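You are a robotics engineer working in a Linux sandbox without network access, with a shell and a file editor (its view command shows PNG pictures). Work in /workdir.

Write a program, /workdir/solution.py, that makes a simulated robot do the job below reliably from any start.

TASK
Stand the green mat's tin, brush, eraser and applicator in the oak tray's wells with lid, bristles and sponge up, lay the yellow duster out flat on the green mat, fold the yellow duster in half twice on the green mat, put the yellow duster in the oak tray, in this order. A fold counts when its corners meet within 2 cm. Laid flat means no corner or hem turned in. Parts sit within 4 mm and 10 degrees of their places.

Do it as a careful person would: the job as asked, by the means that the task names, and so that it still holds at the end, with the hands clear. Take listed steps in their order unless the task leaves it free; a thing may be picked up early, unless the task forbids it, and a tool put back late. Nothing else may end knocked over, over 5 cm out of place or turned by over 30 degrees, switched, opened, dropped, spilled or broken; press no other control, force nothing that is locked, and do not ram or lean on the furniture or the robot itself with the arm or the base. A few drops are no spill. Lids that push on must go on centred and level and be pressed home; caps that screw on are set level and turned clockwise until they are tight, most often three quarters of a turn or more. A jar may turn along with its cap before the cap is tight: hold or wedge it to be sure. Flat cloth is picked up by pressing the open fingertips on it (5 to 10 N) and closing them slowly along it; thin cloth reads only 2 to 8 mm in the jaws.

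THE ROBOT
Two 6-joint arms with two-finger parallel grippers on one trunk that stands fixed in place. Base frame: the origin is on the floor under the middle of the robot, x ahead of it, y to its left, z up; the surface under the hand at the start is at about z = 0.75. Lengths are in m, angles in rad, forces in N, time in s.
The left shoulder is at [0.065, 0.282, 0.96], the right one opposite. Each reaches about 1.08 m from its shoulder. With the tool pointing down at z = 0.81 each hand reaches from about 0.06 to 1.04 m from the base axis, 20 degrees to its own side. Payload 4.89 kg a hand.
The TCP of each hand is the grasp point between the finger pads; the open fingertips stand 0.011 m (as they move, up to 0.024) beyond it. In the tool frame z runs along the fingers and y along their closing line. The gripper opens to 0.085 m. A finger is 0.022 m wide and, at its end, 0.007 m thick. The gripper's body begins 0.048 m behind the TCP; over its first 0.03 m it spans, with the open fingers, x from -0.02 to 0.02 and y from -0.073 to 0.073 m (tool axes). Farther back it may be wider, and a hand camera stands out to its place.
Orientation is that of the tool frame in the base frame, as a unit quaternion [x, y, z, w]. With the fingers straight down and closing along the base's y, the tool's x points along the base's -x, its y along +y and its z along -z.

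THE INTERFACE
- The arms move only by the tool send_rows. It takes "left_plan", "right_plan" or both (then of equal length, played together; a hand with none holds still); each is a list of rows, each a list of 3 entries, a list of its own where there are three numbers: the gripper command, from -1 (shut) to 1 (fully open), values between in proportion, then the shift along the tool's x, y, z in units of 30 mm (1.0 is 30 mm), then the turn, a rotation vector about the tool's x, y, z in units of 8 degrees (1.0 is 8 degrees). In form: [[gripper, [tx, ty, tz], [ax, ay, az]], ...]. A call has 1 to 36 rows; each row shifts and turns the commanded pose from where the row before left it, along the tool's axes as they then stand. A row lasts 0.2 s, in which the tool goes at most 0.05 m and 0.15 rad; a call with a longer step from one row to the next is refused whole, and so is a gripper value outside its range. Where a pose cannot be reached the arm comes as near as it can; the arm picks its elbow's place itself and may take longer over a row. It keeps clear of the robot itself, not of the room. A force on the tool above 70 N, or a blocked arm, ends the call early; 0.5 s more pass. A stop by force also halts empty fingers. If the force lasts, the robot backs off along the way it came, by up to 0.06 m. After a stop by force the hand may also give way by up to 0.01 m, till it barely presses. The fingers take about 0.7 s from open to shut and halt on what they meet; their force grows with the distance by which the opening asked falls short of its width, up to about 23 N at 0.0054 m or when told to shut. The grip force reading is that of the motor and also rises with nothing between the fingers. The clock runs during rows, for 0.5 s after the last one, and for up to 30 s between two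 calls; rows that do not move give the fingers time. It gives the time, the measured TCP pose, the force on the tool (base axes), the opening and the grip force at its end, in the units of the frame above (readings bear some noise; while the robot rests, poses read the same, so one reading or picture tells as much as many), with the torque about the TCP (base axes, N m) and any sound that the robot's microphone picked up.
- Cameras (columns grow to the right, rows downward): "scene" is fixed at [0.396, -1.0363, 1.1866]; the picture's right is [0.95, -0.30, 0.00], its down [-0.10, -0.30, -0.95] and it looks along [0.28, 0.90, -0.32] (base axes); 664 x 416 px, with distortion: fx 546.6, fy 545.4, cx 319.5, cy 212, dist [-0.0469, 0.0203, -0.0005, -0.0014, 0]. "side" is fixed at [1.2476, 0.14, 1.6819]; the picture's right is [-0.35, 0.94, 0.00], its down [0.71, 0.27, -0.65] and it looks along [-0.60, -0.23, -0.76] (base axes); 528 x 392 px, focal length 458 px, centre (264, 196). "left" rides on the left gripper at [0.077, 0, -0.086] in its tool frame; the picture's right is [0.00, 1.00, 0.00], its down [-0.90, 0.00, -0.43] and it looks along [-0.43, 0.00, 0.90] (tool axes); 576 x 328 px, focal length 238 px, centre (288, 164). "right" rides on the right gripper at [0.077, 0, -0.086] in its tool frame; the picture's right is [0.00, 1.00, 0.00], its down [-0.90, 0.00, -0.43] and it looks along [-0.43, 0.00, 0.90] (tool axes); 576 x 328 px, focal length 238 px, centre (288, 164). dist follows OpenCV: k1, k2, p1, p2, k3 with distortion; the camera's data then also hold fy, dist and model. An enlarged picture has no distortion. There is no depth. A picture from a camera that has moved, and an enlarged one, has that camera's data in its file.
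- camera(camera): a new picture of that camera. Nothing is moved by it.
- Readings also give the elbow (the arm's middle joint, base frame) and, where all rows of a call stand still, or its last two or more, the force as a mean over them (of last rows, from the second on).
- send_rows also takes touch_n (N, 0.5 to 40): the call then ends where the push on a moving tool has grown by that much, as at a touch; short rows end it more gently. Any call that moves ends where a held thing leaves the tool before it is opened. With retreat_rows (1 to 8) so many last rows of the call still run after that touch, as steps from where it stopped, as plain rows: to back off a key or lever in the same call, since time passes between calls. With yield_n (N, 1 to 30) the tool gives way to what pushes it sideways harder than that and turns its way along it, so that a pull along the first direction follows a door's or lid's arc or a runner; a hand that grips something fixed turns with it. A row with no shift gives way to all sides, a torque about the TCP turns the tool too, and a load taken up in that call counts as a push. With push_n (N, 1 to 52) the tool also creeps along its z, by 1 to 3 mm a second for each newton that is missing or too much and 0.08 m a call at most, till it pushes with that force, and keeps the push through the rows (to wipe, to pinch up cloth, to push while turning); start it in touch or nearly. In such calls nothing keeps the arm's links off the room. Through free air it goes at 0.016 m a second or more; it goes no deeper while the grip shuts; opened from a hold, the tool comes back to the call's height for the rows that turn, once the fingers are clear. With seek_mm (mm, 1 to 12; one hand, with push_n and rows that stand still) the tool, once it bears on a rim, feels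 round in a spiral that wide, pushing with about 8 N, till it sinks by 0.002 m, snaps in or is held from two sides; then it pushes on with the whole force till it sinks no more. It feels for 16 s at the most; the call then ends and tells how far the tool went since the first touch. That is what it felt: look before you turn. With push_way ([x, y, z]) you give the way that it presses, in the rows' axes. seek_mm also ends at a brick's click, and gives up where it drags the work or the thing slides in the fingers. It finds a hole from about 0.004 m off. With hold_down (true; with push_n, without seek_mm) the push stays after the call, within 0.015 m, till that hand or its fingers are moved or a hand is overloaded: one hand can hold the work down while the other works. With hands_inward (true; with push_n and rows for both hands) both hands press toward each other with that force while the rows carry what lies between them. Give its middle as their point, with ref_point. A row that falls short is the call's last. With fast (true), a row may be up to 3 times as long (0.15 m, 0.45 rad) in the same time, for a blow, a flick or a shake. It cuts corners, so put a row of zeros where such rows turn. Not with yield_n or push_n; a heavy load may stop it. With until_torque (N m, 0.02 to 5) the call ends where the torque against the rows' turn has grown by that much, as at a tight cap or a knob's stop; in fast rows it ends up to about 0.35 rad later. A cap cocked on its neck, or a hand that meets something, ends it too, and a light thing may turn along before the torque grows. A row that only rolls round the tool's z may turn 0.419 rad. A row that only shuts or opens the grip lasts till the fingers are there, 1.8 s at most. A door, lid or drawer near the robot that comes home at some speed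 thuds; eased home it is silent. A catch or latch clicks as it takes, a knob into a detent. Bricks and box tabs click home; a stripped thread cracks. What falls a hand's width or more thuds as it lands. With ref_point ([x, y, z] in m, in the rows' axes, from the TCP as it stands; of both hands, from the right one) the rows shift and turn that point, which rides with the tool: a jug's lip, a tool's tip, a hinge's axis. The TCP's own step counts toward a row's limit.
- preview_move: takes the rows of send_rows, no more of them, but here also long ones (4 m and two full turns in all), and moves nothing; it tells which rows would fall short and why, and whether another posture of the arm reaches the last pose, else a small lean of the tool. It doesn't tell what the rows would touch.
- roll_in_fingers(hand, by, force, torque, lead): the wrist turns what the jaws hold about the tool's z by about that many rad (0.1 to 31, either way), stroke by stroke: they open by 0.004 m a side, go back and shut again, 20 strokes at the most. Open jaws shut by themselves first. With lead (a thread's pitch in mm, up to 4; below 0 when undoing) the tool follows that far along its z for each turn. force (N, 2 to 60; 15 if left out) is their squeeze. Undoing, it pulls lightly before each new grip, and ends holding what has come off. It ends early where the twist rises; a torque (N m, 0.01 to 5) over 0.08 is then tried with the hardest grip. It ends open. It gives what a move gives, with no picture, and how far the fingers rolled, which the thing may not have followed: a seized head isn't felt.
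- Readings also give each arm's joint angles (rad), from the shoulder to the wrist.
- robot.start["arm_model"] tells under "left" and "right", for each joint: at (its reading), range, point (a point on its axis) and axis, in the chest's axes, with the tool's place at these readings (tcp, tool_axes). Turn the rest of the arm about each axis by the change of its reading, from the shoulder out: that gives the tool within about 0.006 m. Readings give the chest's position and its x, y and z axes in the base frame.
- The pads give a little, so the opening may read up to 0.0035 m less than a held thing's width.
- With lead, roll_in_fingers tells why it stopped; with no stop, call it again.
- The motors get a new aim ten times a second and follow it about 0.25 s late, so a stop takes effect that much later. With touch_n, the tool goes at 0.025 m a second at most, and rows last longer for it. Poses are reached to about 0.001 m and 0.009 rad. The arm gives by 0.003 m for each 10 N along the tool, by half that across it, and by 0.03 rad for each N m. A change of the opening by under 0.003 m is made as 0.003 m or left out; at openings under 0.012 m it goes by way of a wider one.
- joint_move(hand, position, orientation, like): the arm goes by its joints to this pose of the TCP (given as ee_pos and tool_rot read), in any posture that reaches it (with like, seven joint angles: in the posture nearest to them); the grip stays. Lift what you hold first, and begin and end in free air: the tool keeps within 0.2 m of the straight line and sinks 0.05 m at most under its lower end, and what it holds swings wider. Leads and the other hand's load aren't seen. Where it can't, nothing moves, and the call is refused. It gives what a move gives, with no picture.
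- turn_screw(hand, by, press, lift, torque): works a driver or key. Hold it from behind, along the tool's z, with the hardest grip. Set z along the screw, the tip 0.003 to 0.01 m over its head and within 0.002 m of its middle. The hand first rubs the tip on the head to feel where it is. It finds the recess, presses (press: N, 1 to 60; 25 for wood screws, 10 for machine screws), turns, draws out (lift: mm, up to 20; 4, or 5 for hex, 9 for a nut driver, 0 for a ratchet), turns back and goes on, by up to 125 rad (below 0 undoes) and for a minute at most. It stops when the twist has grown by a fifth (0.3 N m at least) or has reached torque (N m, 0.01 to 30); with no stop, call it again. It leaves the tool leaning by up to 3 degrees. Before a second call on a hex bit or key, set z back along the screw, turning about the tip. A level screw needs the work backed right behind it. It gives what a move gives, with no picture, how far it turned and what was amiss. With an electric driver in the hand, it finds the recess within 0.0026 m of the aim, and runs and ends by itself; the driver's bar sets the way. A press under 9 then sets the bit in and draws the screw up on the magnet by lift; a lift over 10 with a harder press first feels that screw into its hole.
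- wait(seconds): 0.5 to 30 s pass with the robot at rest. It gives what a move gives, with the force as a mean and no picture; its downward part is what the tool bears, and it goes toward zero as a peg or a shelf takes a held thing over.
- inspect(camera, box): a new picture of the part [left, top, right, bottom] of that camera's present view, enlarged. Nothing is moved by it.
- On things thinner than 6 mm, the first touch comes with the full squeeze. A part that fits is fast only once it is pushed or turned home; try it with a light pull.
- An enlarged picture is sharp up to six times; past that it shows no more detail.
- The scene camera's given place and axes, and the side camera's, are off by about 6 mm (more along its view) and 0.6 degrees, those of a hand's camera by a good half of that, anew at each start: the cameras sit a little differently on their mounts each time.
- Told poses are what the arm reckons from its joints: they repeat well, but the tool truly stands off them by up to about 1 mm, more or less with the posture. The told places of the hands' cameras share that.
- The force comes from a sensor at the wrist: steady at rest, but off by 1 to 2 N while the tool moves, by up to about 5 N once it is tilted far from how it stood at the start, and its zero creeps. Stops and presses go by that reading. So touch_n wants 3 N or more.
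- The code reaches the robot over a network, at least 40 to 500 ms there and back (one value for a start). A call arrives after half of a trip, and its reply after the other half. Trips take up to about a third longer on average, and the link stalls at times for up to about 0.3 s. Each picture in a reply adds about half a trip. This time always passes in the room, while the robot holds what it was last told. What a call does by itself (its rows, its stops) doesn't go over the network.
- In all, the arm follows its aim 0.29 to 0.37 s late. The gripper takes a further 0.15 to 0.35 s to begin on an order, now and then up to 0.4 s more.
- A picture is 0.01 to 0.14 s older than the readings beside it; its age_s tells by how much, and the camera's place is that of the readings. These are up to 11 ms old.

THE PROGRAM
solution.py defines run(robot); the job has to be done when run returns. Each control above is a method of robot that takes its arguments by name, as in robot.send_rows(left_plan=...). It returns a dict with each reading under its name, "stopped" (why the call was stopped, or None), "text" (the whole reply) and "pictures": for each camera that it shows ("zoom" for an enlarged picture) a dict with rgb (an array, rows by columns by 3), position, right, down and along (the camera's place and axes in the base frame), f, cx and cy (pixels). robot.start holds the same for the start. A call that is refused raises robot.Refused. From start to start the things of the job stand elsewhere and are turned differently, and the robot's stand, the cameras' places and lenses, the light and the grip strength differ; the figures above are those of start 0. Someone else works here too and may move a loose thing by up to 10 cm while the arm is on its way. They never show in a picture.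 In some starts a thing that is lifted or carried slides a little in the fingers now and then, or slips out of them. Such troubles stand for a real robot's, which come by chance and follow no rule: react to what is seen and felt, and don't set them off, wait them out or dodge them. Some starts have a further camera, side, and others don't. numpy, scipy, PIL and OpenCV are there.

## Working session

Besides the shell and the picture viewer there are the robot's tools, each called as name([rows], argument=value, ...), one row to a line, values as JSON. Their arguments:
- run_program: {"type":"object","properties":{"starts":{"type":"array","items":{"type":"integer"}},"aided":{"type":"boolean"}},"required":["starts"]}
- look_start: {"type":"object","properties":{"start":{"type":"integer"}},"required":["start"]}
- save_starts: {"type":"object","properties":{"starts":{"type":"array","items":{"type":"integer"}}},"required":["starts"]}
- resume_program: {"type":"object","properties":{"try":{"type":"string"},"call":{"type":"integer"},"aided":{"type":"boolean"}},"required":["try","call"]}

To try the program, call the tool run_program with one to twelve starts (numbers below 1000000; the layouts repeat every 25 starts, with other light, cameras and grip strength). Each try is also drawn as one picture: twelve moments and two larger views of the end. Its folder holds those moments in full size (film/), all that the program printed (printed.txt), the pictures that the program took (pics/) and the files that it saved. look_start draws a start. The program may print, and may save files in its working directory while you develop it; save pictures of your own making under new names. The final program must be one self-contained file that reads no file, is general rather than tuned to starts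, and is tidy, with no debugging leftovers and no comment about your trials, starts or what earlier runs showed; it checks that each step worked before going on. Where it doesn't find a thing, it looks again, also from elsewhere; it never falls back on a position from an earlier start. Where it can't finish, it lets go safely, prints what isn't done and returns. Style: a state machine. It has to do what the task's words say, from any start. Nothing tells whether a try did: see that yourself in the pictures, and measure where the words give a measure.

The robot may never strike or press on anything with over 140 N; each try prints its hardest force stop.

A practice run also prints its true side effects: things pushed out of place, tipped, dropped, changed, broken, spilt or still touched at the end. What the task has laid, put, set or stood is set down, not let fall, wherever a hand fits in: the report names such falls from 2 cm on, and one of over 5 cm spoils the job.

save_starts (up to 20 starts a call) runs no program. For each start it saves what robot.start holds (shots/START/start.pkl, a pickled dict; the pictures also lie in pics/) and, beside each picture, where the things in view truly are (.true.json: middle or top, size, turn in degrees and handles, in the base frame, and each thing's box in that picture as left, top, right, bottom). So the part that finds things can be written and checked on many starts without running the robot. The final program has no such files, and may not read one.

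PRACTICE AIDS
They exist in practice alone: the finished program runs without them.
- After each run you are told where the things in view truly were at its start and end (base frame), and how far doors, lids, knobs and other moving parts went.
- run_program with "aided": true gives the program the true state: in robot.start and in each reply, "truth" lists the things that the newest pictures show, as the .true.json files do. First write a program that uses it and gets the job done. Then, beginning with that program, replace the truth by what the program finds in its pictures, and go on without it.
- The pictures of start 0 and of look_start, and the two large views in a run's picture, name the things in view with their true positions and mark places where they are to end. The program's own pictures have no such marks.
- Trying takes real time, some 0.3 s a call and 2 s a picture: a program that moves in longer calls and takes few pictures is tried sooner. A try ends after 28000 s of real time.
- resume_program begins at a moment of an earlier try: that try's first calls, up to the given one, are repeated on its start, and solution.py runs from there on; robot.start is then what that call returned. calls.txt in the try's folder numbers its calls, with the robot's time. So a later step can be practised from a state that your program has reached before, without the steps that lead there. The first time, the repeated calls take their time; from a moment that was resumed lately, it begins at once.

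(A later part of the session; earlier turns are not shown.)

View /tmp/m.png

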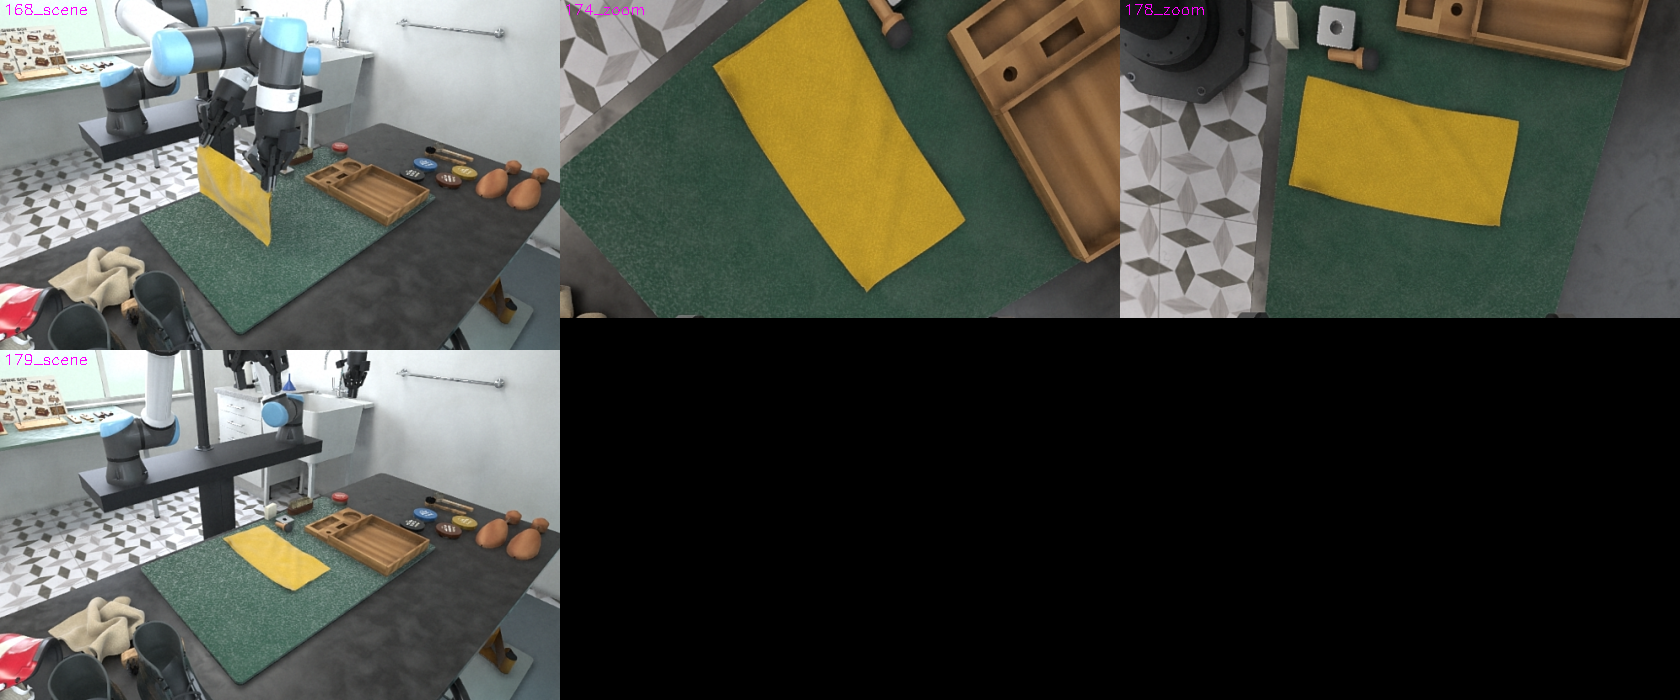

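```bash
cd /workdir; wc -l dev/*.py
```

```text
    64 dev/base.py
    10 dev/build.py
    17 dev/cam.py
    44 dev/dbg.py
    64 dev/e1.py
    54 dev/e2.py
    31 dev/e3.py
    35 dev/e4.py
    18 dev/e5.py
     4 dev/ed.py
    17 dev/kin.py
    15 dev/mont.py
    22 dev/off.py
    17 dev/offc.py
   183 dev/p1_motion.py
   152 dev/p2_vision.py
   187 dev/p3_shapes.py
    86 dev/p4_eyes.py
   236 dev/p5_kit.py
    97 dev/p6_outline.py
   161 dev/p7_cloth.py
   224 dev/p8_duster.py
    21 dev/p9_job.py
    40 dev/pc.py
     8 dev/pic.py
    20 dev/rs.py
     6 dev/show.py
   109 dev/x.py
  1942 total
```

```bash
cd /workdir/dev; cat p1_motion.py p2_vision.py
```

```text
import math

import cv2
import numpy as np
from scipy import ndimage, optimize
from scipy.spatial.transform import Rotation

# ---------------------------------------------------------------- geometry

HANDS = ("left", "right")
OTHER = {"left": "right", "right": "left"}
SIDE = {"left": 1.0, "right": -1.0}
SHOULDER = {h: np.array([0.06, 0.42 * SIDE[h], 0.96]) for h in HANDS}
WRIST_OFFSET, WRIST_LINK, TOOL_LENGTH = 0.134, 0.100, 0.242
MAX_SPAN = 0.800            # shoulder to wrist, a little short of a straight elbow
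MAX_ROLL = 2.95             # of the last joint
OPEN = 0.085
UP = np.array([0.0, 0.0, 1.0])
CAMERA_AT = np.array([0.077, 0.0, -0.086])
CAMERA_AXES = Rotation.from_euler("zy", [math.pi / 2, -0.445]).as_matrix()   # right, down, along
CAMERA_PITCH = 0.445  # build: drop


def unit(v):
    v = np.asarray(v, float)
    return v / max(np.linalg.norm(v), 1e-12)


def heading(v):
    return math.atan2(v[1], v[0])


def along(angle):
    return np.array([math.cos(angle), math.sin(angle)])


def across(v):
    return np.array([-v[1], v[0]])


def at(xy, z):
    return np.array([xy[0], xy[1], z])


def wrap(angle, period=2 * math.pi):
    return (angle + period / 2) % period - period / 2


def apart(a, b):
    return float(np.linalg.norm(np.asarray(a) - np.asarray(b)))


def turn(rotvec):
    return Rotation.from_rotvec(rotvec).as_matrix()


def tool(yaw=0.0, lean=(0.0, 0.0)):
    """Fingers down, camera behind the heading `yaw`, then the tips leant along `lean` (rad)."""
    return turn([lean[1], -lean[0], 0.0]) @ turn(UP * yaw) @ np.diag([-1.0, 1.0, -1.0])


def fingertip(gap):
    """How far the fingertips stand beyond the TCP at this opening."""
    return float(np.interp(gap, [0, 0.02, 0.04, 0.06, OPEN], [0.0239, 0.0241, 0.0222, 0.0187, 0.011]))


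def posture(hand, p, rot):
    """Shoulder-to-wrist span, last joint's angle and distance from the wrist's singularity."""
    w = p - TOOL_LENGTH * rot[:, 2] - SHOULDER[hand]
    swing = heading(w) + SIDE[hand] * math.asin(min(1.0, WRIST_OFFSET / math.hypot(w[0], w[1])))
    ahead, normal = at(along(swing), 0), at(across(along(swing)), 0)
    link = np.cross(rot[:, 2], normal)
    freedom = np.linalg.norm(link)
    elbow_side = w - WRIST_LINK * link / freedom
    roll = math.atan2(link @ rot[:, 1], -link @ rot[:, 0])
    return math.hypot(elbow_side @ ahead, elbow_side[2]), roll, freedom


def reachable(hand, p, rot):
    span, roll, freedom = posture(hand, p, rot)
    return 0.2 < span <= MAX_SPAN and abs(roll) <= MAX_ROLL and freedom > 0.3


def outward(hand, p):
    return unit((np.asarray(p)[:2] - SHOULDER[hand][:2]))


def reaching(hand, p, yaw, lean=(0.0, 0.0)):
    """The tool's axes for `yaw` and `lean`, leant outward as far as it takes to reach p."""
    for extra in np.arange(0.0, 1.5, 0.02):
        rot = tool(yaw, np.asarray(lean) + extra * outward(hand, p))
        if posture(hand, p, rot)[0] <= MAX_SPAN:
            break
    return rot


def segment(hand, start, goal, step, rows=None):
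    """Poses on the straight way between two poses, rolling the way that the last joint allows."""
    (p, rot), (q, end) = start, goal
    axis = np.cross(rot[:, 2], end[:, 2])
    swing = unit(axis) * math.atan2(np.linalg.norm(axis), rot[:, 2] @ end[:, 2])
    rest = (turn(swing) @ rot).T @ end
    twist = math.atan2(rest[1, 0], rest[0, 0])
    rolled = posture(hand, q, end)[1] - posture(hand, p, rot)[1]
    twist += 2 * math.pi * round((rolled - twist) / (2 * math.pi))
    angle = math.hypot(np.linalg.norm(swing), twist)
    n = rows or max(1, math.ceil(apart(p, q) / step), math.ceil(angle / 0.14))
    return [(p + (q - p) * k / n, turn(swing * k / n) @ rot @ turn(UP * twist * k / n))
            for k in range(1, n + 1)]


# ---------------------------------------------------------------- the robot

class Setback(Exception):
    """A step did not turn out as planned."""


class Rig:
    """Absolute moves and pictures on top of the robot's relative rows."""

    def __init__(self, robot):
        self.robot = robot
        self.reply = robot.start
        self.aim = {h: self.pose(h) for h in HANDS}
        self.asked = {h: min(OPEN, self.gap(h)) for h in HANDS}

    def pose(self, hand):
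        return (np.array(self.reply[hand + "_ee_pos"], float),
                Rotation.from_quat(self.reply[hand + "_tool_rot"]).as_matrix())

    def gap(self, hand):
        return float(self.reply[hand + "_finger_gap"])

    def force(self, hand):
        return np.array(self.reply[hand + "_wrist_force"], float)

    def play(self, paths, gaps=None, **options):
        """Run lists of poses (and openings), one row each; returns why it stopped, or None."""
        count = max(len(path) for path in paths.values())
        for first in range(0, count, 36):
            plans = {}
            for hand, path in paths.items():
                plans[hand + "_plan"] = plan = []
                for k in range(first, min(first + 36, count)):
                    (p, rot), (q, end) = self.aim[hand], path[min(k, len(path) - 1)]
                    if gaps and hand in gaps:
                        self.asked[hand] = gaps[hand][min(k, len(gaps[hand]) - 1)]
                    plan.append([float(np.clip(2 * self.asked[hand] / OPEN - 1, -1, 1)),
                                 (rot.T @ (q - p) / 0.03).tolist(),
                                 (Rotation.from_matrix(rot.T @ end).as_rotvec() / math.radians(8)).tolist()])
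                    self.aim[hand] = (q, end)
            self.reply = self.robot.send_rows(**plans, **options)
            stopped = self.reply["stopped"]
            for hand in paths:
                if stopped or "push_n" in options or apart(self.aim[hand][0], self.pose(hand)[0]) > 0.006:
                    self.aim[hand] = self.pose(hand)
            if stopped:
                return stopped
        return None

    def route(self, ways, step=0.045):
        """Rows through each hand's list of poses; the hands pass their poses together."""
        paths = {hand: [] for hand in ways}
        for k in range(max(len(poses) for poses in ways.values())):
            legs = {hand: (paths[hand][-1] if paths[hand] else self.aim[hand], poses[min(k, len(poses) - 1)])
                    for hand, poses in ways.items()}
            rows = max(len(segment(hand, *leg, step)) for hand, leg in legs.items())
            for hand, leg in legs.items():
                paths[hand] += segment(hand, *leg, step, rows)
        return paths

    def go(self, hand, *poses, step=0.045, gap=None, **options):
        return self.play(self.route({hand: poses}, step), None if gap is None else {hand: [gap]}, **options)

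    def fingers(self, hands, gaps):
        return self.play({h: [self.aim[h]] * len(gaps) for h in hands}, {h: gaps for h in hands})

    def settle(self, hand, pose):
        """Brings the hand to a pose and takes out most of what the arm sags by."""
        self.go(hand, pose, pose, pose, pose)
        miss = pose[0] - self.pose(hand)[0]
        if 0.0005 < np.linalg.norm(miss) < 0.006:
            self.go(hand, *[(pose[0] + 0.7 * miss, pose[1])] * 3)
from p1_motion import *  # build: drop


# ---------------------------------------------------------------- pictures

class Picture:
    """A hand camera's picture. `error` is the shift and turn by which the camera sits off its mount."""

    def __init__(self, data, error, balance=1.0, gap=OPEN):
        self.rgb = np.asarray(data["rgb"], np.float32)[..., :3] * np.float32(balance)
        self.f, self.middle = data["f"], np.array([data["cx"], data["cy"]])
        self.told = np.array(data["position"]), np.column_stack([data[k] for k in ("right", "down", "along")])
        self.correct(error)
        self.free = np.zeros(self.rgb.shape[:2], np.uint8)
        self.free[1:-1, 1:-1] = 1
        tip, inner = fingertip(gap) + 0.005, gap / 2 - 0.005
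        pad = [(x, y, z) for x in (-0.016, 0.016) for y in (inner, inner + 0.023) for z in (tip, tip - 0.045)]
        link = [(x, y, z) for x in (-0.02, 0.02) for y, z in ((inner + 0.036, tip - 0.033), (0.085, -0.045))]
        for side in (-1, 1):
            for part in (pad, link + pad[1::2]):
                local = (np.array(part) * [1, side, 1] - CAMERA_AT) @ CAMERA_AXES
                corners = np.int32(self.middle + self.f * local[:, :2] / local[:, 2:])
                cv2.fillConvexPoly(self.free, cv2.convexHull(corners), 0)

    def correct(self, error):
        position, axes = self.told
        self.position, self.axes = position + axes @ error[:3], axes @ turn(error[3:])

    def pixels(self, points):
        local = (np.asarray(points) - self.position) @ self.axes
        return self.middle + self.f * local[..., :2] / np.maximum(local[..., 2:], 1e-3)

    def rays(self, pixels):
        flat = (np.asarray(pixels) - self.middle) / self.f
        return np.concatenate([flat, np.ones_like(flat[..., :1])], -1) @ self.axes.T

    def ground(self, pixels, z):
        rays = self.rays(pixels)
        return self.position + rays * ((z - self.position[2]) / rays[..., 2])[..., None]

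    def sample(self, points):
        """Colours at a grid of points, and which of these are in view, past the fingers."""
        columns, rows = np.moveaxis(np.clip(self.pixels(points) - 0.5, -9, 9999).astype(np.float32), -1, 0)
        return (cv2.remap(self.rgb, columns, rows, cv2.INTER_LINEAR, borderMode=cv2.BORDER_REPLICATE),
                cv2.remap(self.free, columns, rows, cv2.INTER_NEAREST) > 0)


def white_balance(rgb):
    """Channel gains that make a room's commonest tint, that of its table, walls and floor, grey."""
    level = np.log(cv2.blur(rgb, (5, 5))[:200:3, ::3].reshape(-1, 3) + 4.0)
    tints, tint = level - level[:, 1:2], np.zeros(3)
    for window in (0.25, 0.15, 0.1, 0.1):
        tint = np.median(tints[np.abs(tints - tint).max(1) < window], 0)
    return np.exp(-tint)


def tints(rgb):
    """The log ratios of red and of blue to green, which the light changes little, and the green itself."""
    red, green, blue = np.moveaxis(np.log(cv2.GaussianBlur(rgb, (0, 0), 0.8) + 4.0), -1, 0)
    return red - green, blue - green, np.exp(green)


def is_yellow(warm, cool):
    return (cool < -0.58) & (warm > -0.05) & (warm < 0.5) & (cool + warm < -0.4)


class Chart:
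    """Pictures laid out from above on the level z, sorted by colour; rows run along x, columns along y."""

    def __init__(self, pictures, centre, half, z, cell):
        self.origin, self.cell, self.z = np.asarray(centre)[:2] - half, cell, z
        shape = np.round(2 * np.ones(2) * half / cell).astype(int) + 1
        self.xy = self.place(np.moveaxis(np.indices(shape), 0, -1))
        self.rgb, self.seen = np.zeros((*shape, 3), np.float32), np.zeros(shape, bool)
        for picture in pictures:
            rgb, seen = picture.sample(np.dstack([self.xy, np.full(shape, z)]))
            self.rgb[~self.seen] = rgb[~self.seen]
            self.seen |= seen
        seen, (warm, cool, light) = self.seen, tints(self.rgb)
        self.warm, self.cool, self.light = warm, cool, light
        self.green = seen & (warm < -0.11) & (cool < 0.0)
        self.red = seen & (warm > 0.55) & (cool > -0.35)
        self.yellow = seen & is_yellow(warm, cool)
        self.wood = seen & (warm > 0.11) & (warm < 0.55) & (cool < -0.18) & ~self.yellow
        self.grey = seen & (warm > -0.11) & (warm < 0.16) & (np.abs(cool + 0.03) < 0.2)
        usual = np.median(light[self.green]) if self.green.sum() > 200 else 80.0
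        dim = cv2.GaussianBlur(light, (0, 0), 0.002 / cell) < 1.15 * usual
        darkest = cv2.erode(np.where(self.grey, cv2.blur(light, (3, 3)), 255), self.disc(0.012))
        self.pale = self.grey & (light > min(1.6 * usual, 200))
        self.black = self.grey & (light < 1.3 * darkest) & (light < 1.4 * usual)
        self.bare = self.green | (self.grey & dim)

    @property
    def bristly(self):
        level = np.uint8(40 * np.log(self.rgb[..., 1] + 8))
        window = 2 * round(0.0045 / self.cell) + 1
        rough = cv2.GaussianBlur(25 * np.float32(cv2.absdiff(level, cv2.medianBlur(level, window))), (0, 0), window / 6)
        return self.seen & (cv2.medianBlur(np.uint8(np.clip(rough, 0, 255)), window) > 45) & ~self.green & ~self.red

    def place(self, index):
        return self.origin + self.cell * np.asarray(index, float)

    def value(self, layer, xy):
        index = np.moveaxis((np.asarray(xy) - self.origin) / self.cell, -1, 0)
        flat = ndimage.map_coordinates(layer.astype(np.float32), index.reshape(2, -1), order=1)
        return flat.reshape(index.shape[1:])

    def disc(self, radius):
        size = 2 * max(1, round(radius / self.cell)) + 1
        return cv2.getStructuringElement(cv2.MORPH_ELLIPSE, (size, size))

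    def blobs(self, mask, close=0.0, trim=0.0):
        """The mask's filled patches, with gaps closed and thin parts trimmed, the largest first."""
        mask = mask.astype(np.uint8)
        if close:
            mask = cv2.morphologyEx(mask, cv2.MORPH_CLOSE, self.disc(close))
        mask = ndimage.binary_fill_holes(mask).astype(np.uint8)
        if trim:
            mask = cv2.morphologyEx(mask, cv2.MORPH_OPEN, self.disc(trim))
        labels, count = ndimage.label(mask)
        order = np.argsort(-np.bincount(labels.ravel())[1:])[:12]
        return [Blob(self, labels == k + 1) for k in order] if count else []


class Blob:
    """A patch of a chart, with its outline and the smallest rectangle round it."""

    def __init__(self, chart, mask):
        self.chart, self.mask = chart, mask
        self.area = float(mask.sum()) * chart.cell ** 2
        self.centre = chart.xy[mask].mean(0)
        contour = max(cv2.findContours(mask.astype(np.uint8), cv2.RETR_EXTERNAL, cv2.CHAIN_APPROX_NONE)[0], key=len)
        self.outline = chart.place(contour[:, 0, ::-1])
        box = chart.place(cv2.boxPoints(cv2.minAreaRect(contour))[:, ::-1])
        short, long = sorted([box[1] - box[0], box[2] - box[1]], key=np.linalg.norm)
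        self.frame = Frame(box.mean(0), heading(long))
        self.length, self.width = (float(np.linalg.norm(side)) + chart.cell for side in (long, short))
        self.whole = bool(ndimage.binary_erosion(chart.seen, iterations=2)[mask].all())


class Frame:
    """A place and heading on the table."""

    def __init__(self, centre, angle):
        self.centre, self.angle = np.array(centre, float), float(angle)
        self.axes = np.array([along(angle), across(along(angle))])

    def out(self, local):
        return self.centre + np.asarray(local) @ self.axes

    def into(self, xy):
        return (np.asarray(xy) - self.centre) @ self.axes.T
```

```bash
cd /workdir/dev; cat p4_eyes.py p6_outline.py
```

```text
from p3_shapes import *  # build: drop


# ---------------------------------------------------------------- looking

SIGHT = 0.20                # between the fingers and the clearest line of sight of a hand's camera
TRAVEL_Z = 0.90
REST = {h: (np.array([0.42, 0.42 * SIDE[h], 1.08]), tool()) for h in HANDS}


def viewpoint(hand, target, distance, yaws):
    """A pose that looks at the target from above, as nearly straight down as the arm's reach allows."""
    way = outward(hand, target)
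    for slant in np.arange(0.0, 1.0, 0.03):
        tilt = turn(at(-across(way), 0) * slant)
        for yaw in yaws:
            rot = tilt @ tool(yaw, -SIGHT * along(yaw))
            p = target + tilt @ UP * distance - rot @ CAMERA_AT
            if reachable(hand, p, rot):
                return p, rot
    raise Setback("a place is too far off to look at")


class Eyes:
    """Takes the hands' cameras where they are needed and keeps what is known of them."""

    def __init__(self, rig):
        self.rig = rig
        self.error = {h: np.zeros(6) for h in HANDS}
        self.balance = {h: white_balance(np.float32(rig.robot.start["pictures"][h]["rgb"])) for h in HANDS}

    def travel(self, goals, gap=None):
        """Moves hands to their goals by way of a safe height; a hand without a goal goes to rest."""
        rig, ways = self.rig, {}
        for hand in HANDS:
            (p, rot), (q, end) = rig.aim[hand], goals.get(hand, REST[hand])
            if apart(p, q) > 1e-4 or hand in goals:
                ways[hand] = [(at(p, max(p[2], TRAVEL_Z)), rot), (at(q, max(q[2], TRAVEL_Z)), end), (q, end)]
        rig.play(rig.route({hand: way[:1] for hand, way in ways.items()}))
        paths = rig.route({hand: way[1:] + way[2:] for hand, way in ways.items()})
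        stopped = rig.play(paths, None if gap is None else {hand: [gap] for hand in goals})
        if stopped:
            raise Setback(f"an arm was stopped on its way: {stopped}")

    def look(self, hand, target=None, half=None):
        """A picture from where the hand is, enlarged to `half` round the target if that is given."""
        if target is None:
            data = self.rig.robot.camera(camera=hand)["pictures"][hand]
        else:
            lens = self.rig.robot.start["pictures"][hand]
            p, rot = self.rig.pose(hand)
            local = (rot.T @ (target - p) - CAMERA_AT) @ CAMERA_AXES
            size = np.array(lens["rgb"].shape[1::-1], float)
            span = size * min(1.0, 2 * lens["f"] * half / local[2] / size[1])
            corner = np.clip([lens["cx"], lens["cy"]] + lens["f"] * local[:2] / local[2] - span / 2, 0, size - span)
            box = [int(v) for v in (*corner, *(corner + span))]
            data = self.rig.robot.inspect(camera=hand, box=box)["pictures"]["zoom"]
        return Picture(data, self.error[hand], self.balance[hand], self.rig.gap(hand))

    def peer(self, hand, target, distance, half, yaws=None):
        """Goes over the target and takes an enlarged picture of it."""
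        ahead = heading(outward(hand, target))
        yaws = yaws or [ahead + SIDE[hand] * swing for swing in (0.0, 0.8, 1.6, 2.2)]
        self.travel({hand: viewpoint(hand, target, distance, yaws)}, OPEN)
        return self.look(hand, target, half)

    def overview(self, spots):
        """Wide pictures of the table from over each hand's spot."""
        self.travel({hand: (at(xy, 1.16), reaching(hand, at(xy, 1.16), 0.0)) for hand, xy in spots.items()}, OPEN)
        return [self.look(hand) for hand in spots]

    def calibrate(self, hand, tray):
        """Fits how the hand's camera sits on its mount from views all round the wells; gives the tray."""
        wells = at(tray.out((-0.09, 0.0)), BLOCK_Z)
        ahead = heading(outward(hand, wells))
        pictures = []
        for swing, distance, aside in ((-2.2, 0.22, 0), (0, 0.26, -0.13), (0, 0.26, 0.13), (1, 0.36, 0), (2.2, 0.22, 0)):
            spot = wells + at(across(along(ahead)), 0) * aside
            self.travel({hand: viewpoint(hand, spot, distance, [ahead + swing])}, OPEN)
            pictures.append(self.look(hand, wells, 0.1))
        tray, error, share = fit_tray(pictures, tray, 0.012, np.zeros(6))
        note("calibrate", hand, tray.centre * 1000, tray.angle, error * 1000, share)  # dbg
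        if share < 0.3:
            raise Setback("the tray's wells are not where they seemed")
        self.error[hand] = error
        return tray
from p5_kit import *  # build: drop


# ---------------------------------------------------------------- seeing the duster

HEM = 0.294


class Corner:
    """A convex corner of an outline, with the ways along its two edges."""

    def __init__(self, point, back, forth):
        self.point, self.back, self.forth = point, unit(back), unit(forth)
        self.angle = math.acos(np.clip(self.back @ self.forth, -1, 1))
        self.inward = unit(self.back + self.forth)


class Outline:
    """The duster's outline from above, anticlockwise in steps of a millimetre."""

    def __init__(self, blob):
        self.blob, self.centre, self.area = blob, blob.centre, blob.area
        ring = blob.outline if cv2.contourArea(np.float32(blob.outline), True) > 0 else blob.outline[::-1]
        ring = ndimage.gaussian_filter1d(ring, 1.0, axis=0, mode="wrap")
        run = np.cumsum(np.linalg.norm(ring - np.roll(ring, 1, 0), axis=1))
        self.line = np.column_stack([np.interp(np.arange(0, run[-1], 0.001), run, v, period=run[-1]) for v in ring.T])

    def corners(self, arm, widest):
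        """The corners narrower than `widest` between chords of the length `arm`, by their places in the line."""
        steps = round(arm * 1000)
        back, forth = (np.roll(self.line, k, 0) - self.line for k in (steps, -steps))
        angle = (np.arctan2(*back.T[::-1]) - np.arctan2(*forth.T[::-1])) % (2 * math.pi)
        peaks = (angle == ndimage.minimum_filter1d(angle, 2 * steps, mode="wrap")) & (angle < widest)
        return {int(k): Corner(self.line[k], back[k], forth[k]) for k in np.flatnonzero(peaks)}

    def hems(self):
        """Pairs of corners, right and left as seen from the cloth, that a hem seems to join, and their flaws."""
        corners, found = self.corners(0.03, 2.3), []
        for i, right in corners.items():
            for j, left in corners.items():
                length = apart(right.point, left.point)
                if -0.045 < length - HEM < 0.02:
                    between = np.roll(self.line, -i, 0)[:(j - i) % len(self.line)]
                    bow = np.abs((between - right.point) @ across(unit(left.point - right.point))).max()
                    skew = max(abs(corner.angle - math.pi / 2) for corner in (right, left))
                    if bow < 0.025:
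                        found.append((abs(length - HEM) + bow + 0.03 * skew, right, left))
        return found

    def box(self, angle):
        """The frame and size of the rectangle, turned by about `angle`, that the edges follow, and its corners.

        The corners are the outline's own, near right first and then anticlockwise.
        """
        frame = Frame(self.blob.frame.centre, angle + wrap(self.blob.frame.angle - angle, math.pi / 2))
        for _ in range(2):
            local = frame.into(self.line)
            scaled = local / np.abs(local).max(0)
            sides, slopes = [], []
            for axis, sign in ((0, -1), (0, 1), (1, -1), (1, 1)):
                side = local[(sign * scaled[:, axis] > 0.5) & (np.abs(scaled[:, 1 - axis]) < 0.8)]
                slope, level = np.polyfit(side[:, 1 - axis], side[:, axis], 1) if len(side) > 5 else (0.0, 0.0)
                sides.append(level)
                slopes.append(slope if axis else -slope)
            sides = np.reshape(sides, (2, 2))
            frame = Frame(frame.out(sides.mean(1)), frame.angle + np.mean(slopes))
        local = frame.into(self.line)
        corners = np.array([local[(local @ way).argmax()] for way in ((-1, -1), (1, -1), (1, 1), (-1, 1))])
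        return frame, sides[:, 1] - sides[:, 0] + self.blob.chart.cell, corners


def spot_duster(pictures, centre, half, z, cell):
    """The largest yellow patch that the pictures show round `centre`, if it is large enough for the duster."""
    chart = Chart(pictures, centre, half, z, cell)
    blobs = chart.blobs(chart.yellow, close=0.002)
    return blobs[0] if blobs and blobs[0].area > 0.007 else None


def lowest_tip(picture, near):
    """The sight line to the lowest point of the cloth that hangs about the point `near`, or None."""
    count, labels = cv2.connectedComponents(np.uint8(is_yellow(*tints(picture.rgb)[:2]) & (picture.free > 0)))
    rays = picture.rays(np.moveaxis(np.indices(labels.shape)[::-1], 0, -1) + 0.5)
    facing = at(unit((near - picture.position)[:2]), 0)
    points = picture.position + rays * ((near - picture.position) @ facing / (rays @ facing))[..., None]
    within = (np.linalg.norm(points[..., :2] - near[:2], axis=-1) < 0.18) & (points[..., 2] > picture.position[2] - 0.05)
    sizes = np.bincount(labels[within], minlength=count)[1:]
    if count < 2 or sizes.max() < 60:
        return None
    cloth = within & np.isin(labels, 1 + np.flatnonzero(sizes > 0.2 * sizes.max()))
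    bottom = cloth & (points[..., 2] < points[cloth][:, 2].min() + 0.002)
    return picture.position, points[bottom][points[bottom][:, 2].argmin()]


def meeting(lines):
    """The point nearest to sight lines, each given by its camera and a point on it; near views count more."""
    weights = [(np.eye(3) - np.outer(unit(q - p), unit(q - p))) / apart(p, q) ** 2 for p, q in lines]
    return np.linalg.solve(sum(weights), sum(w @ p for w, (p, _) in zip(weights, lines)))
```

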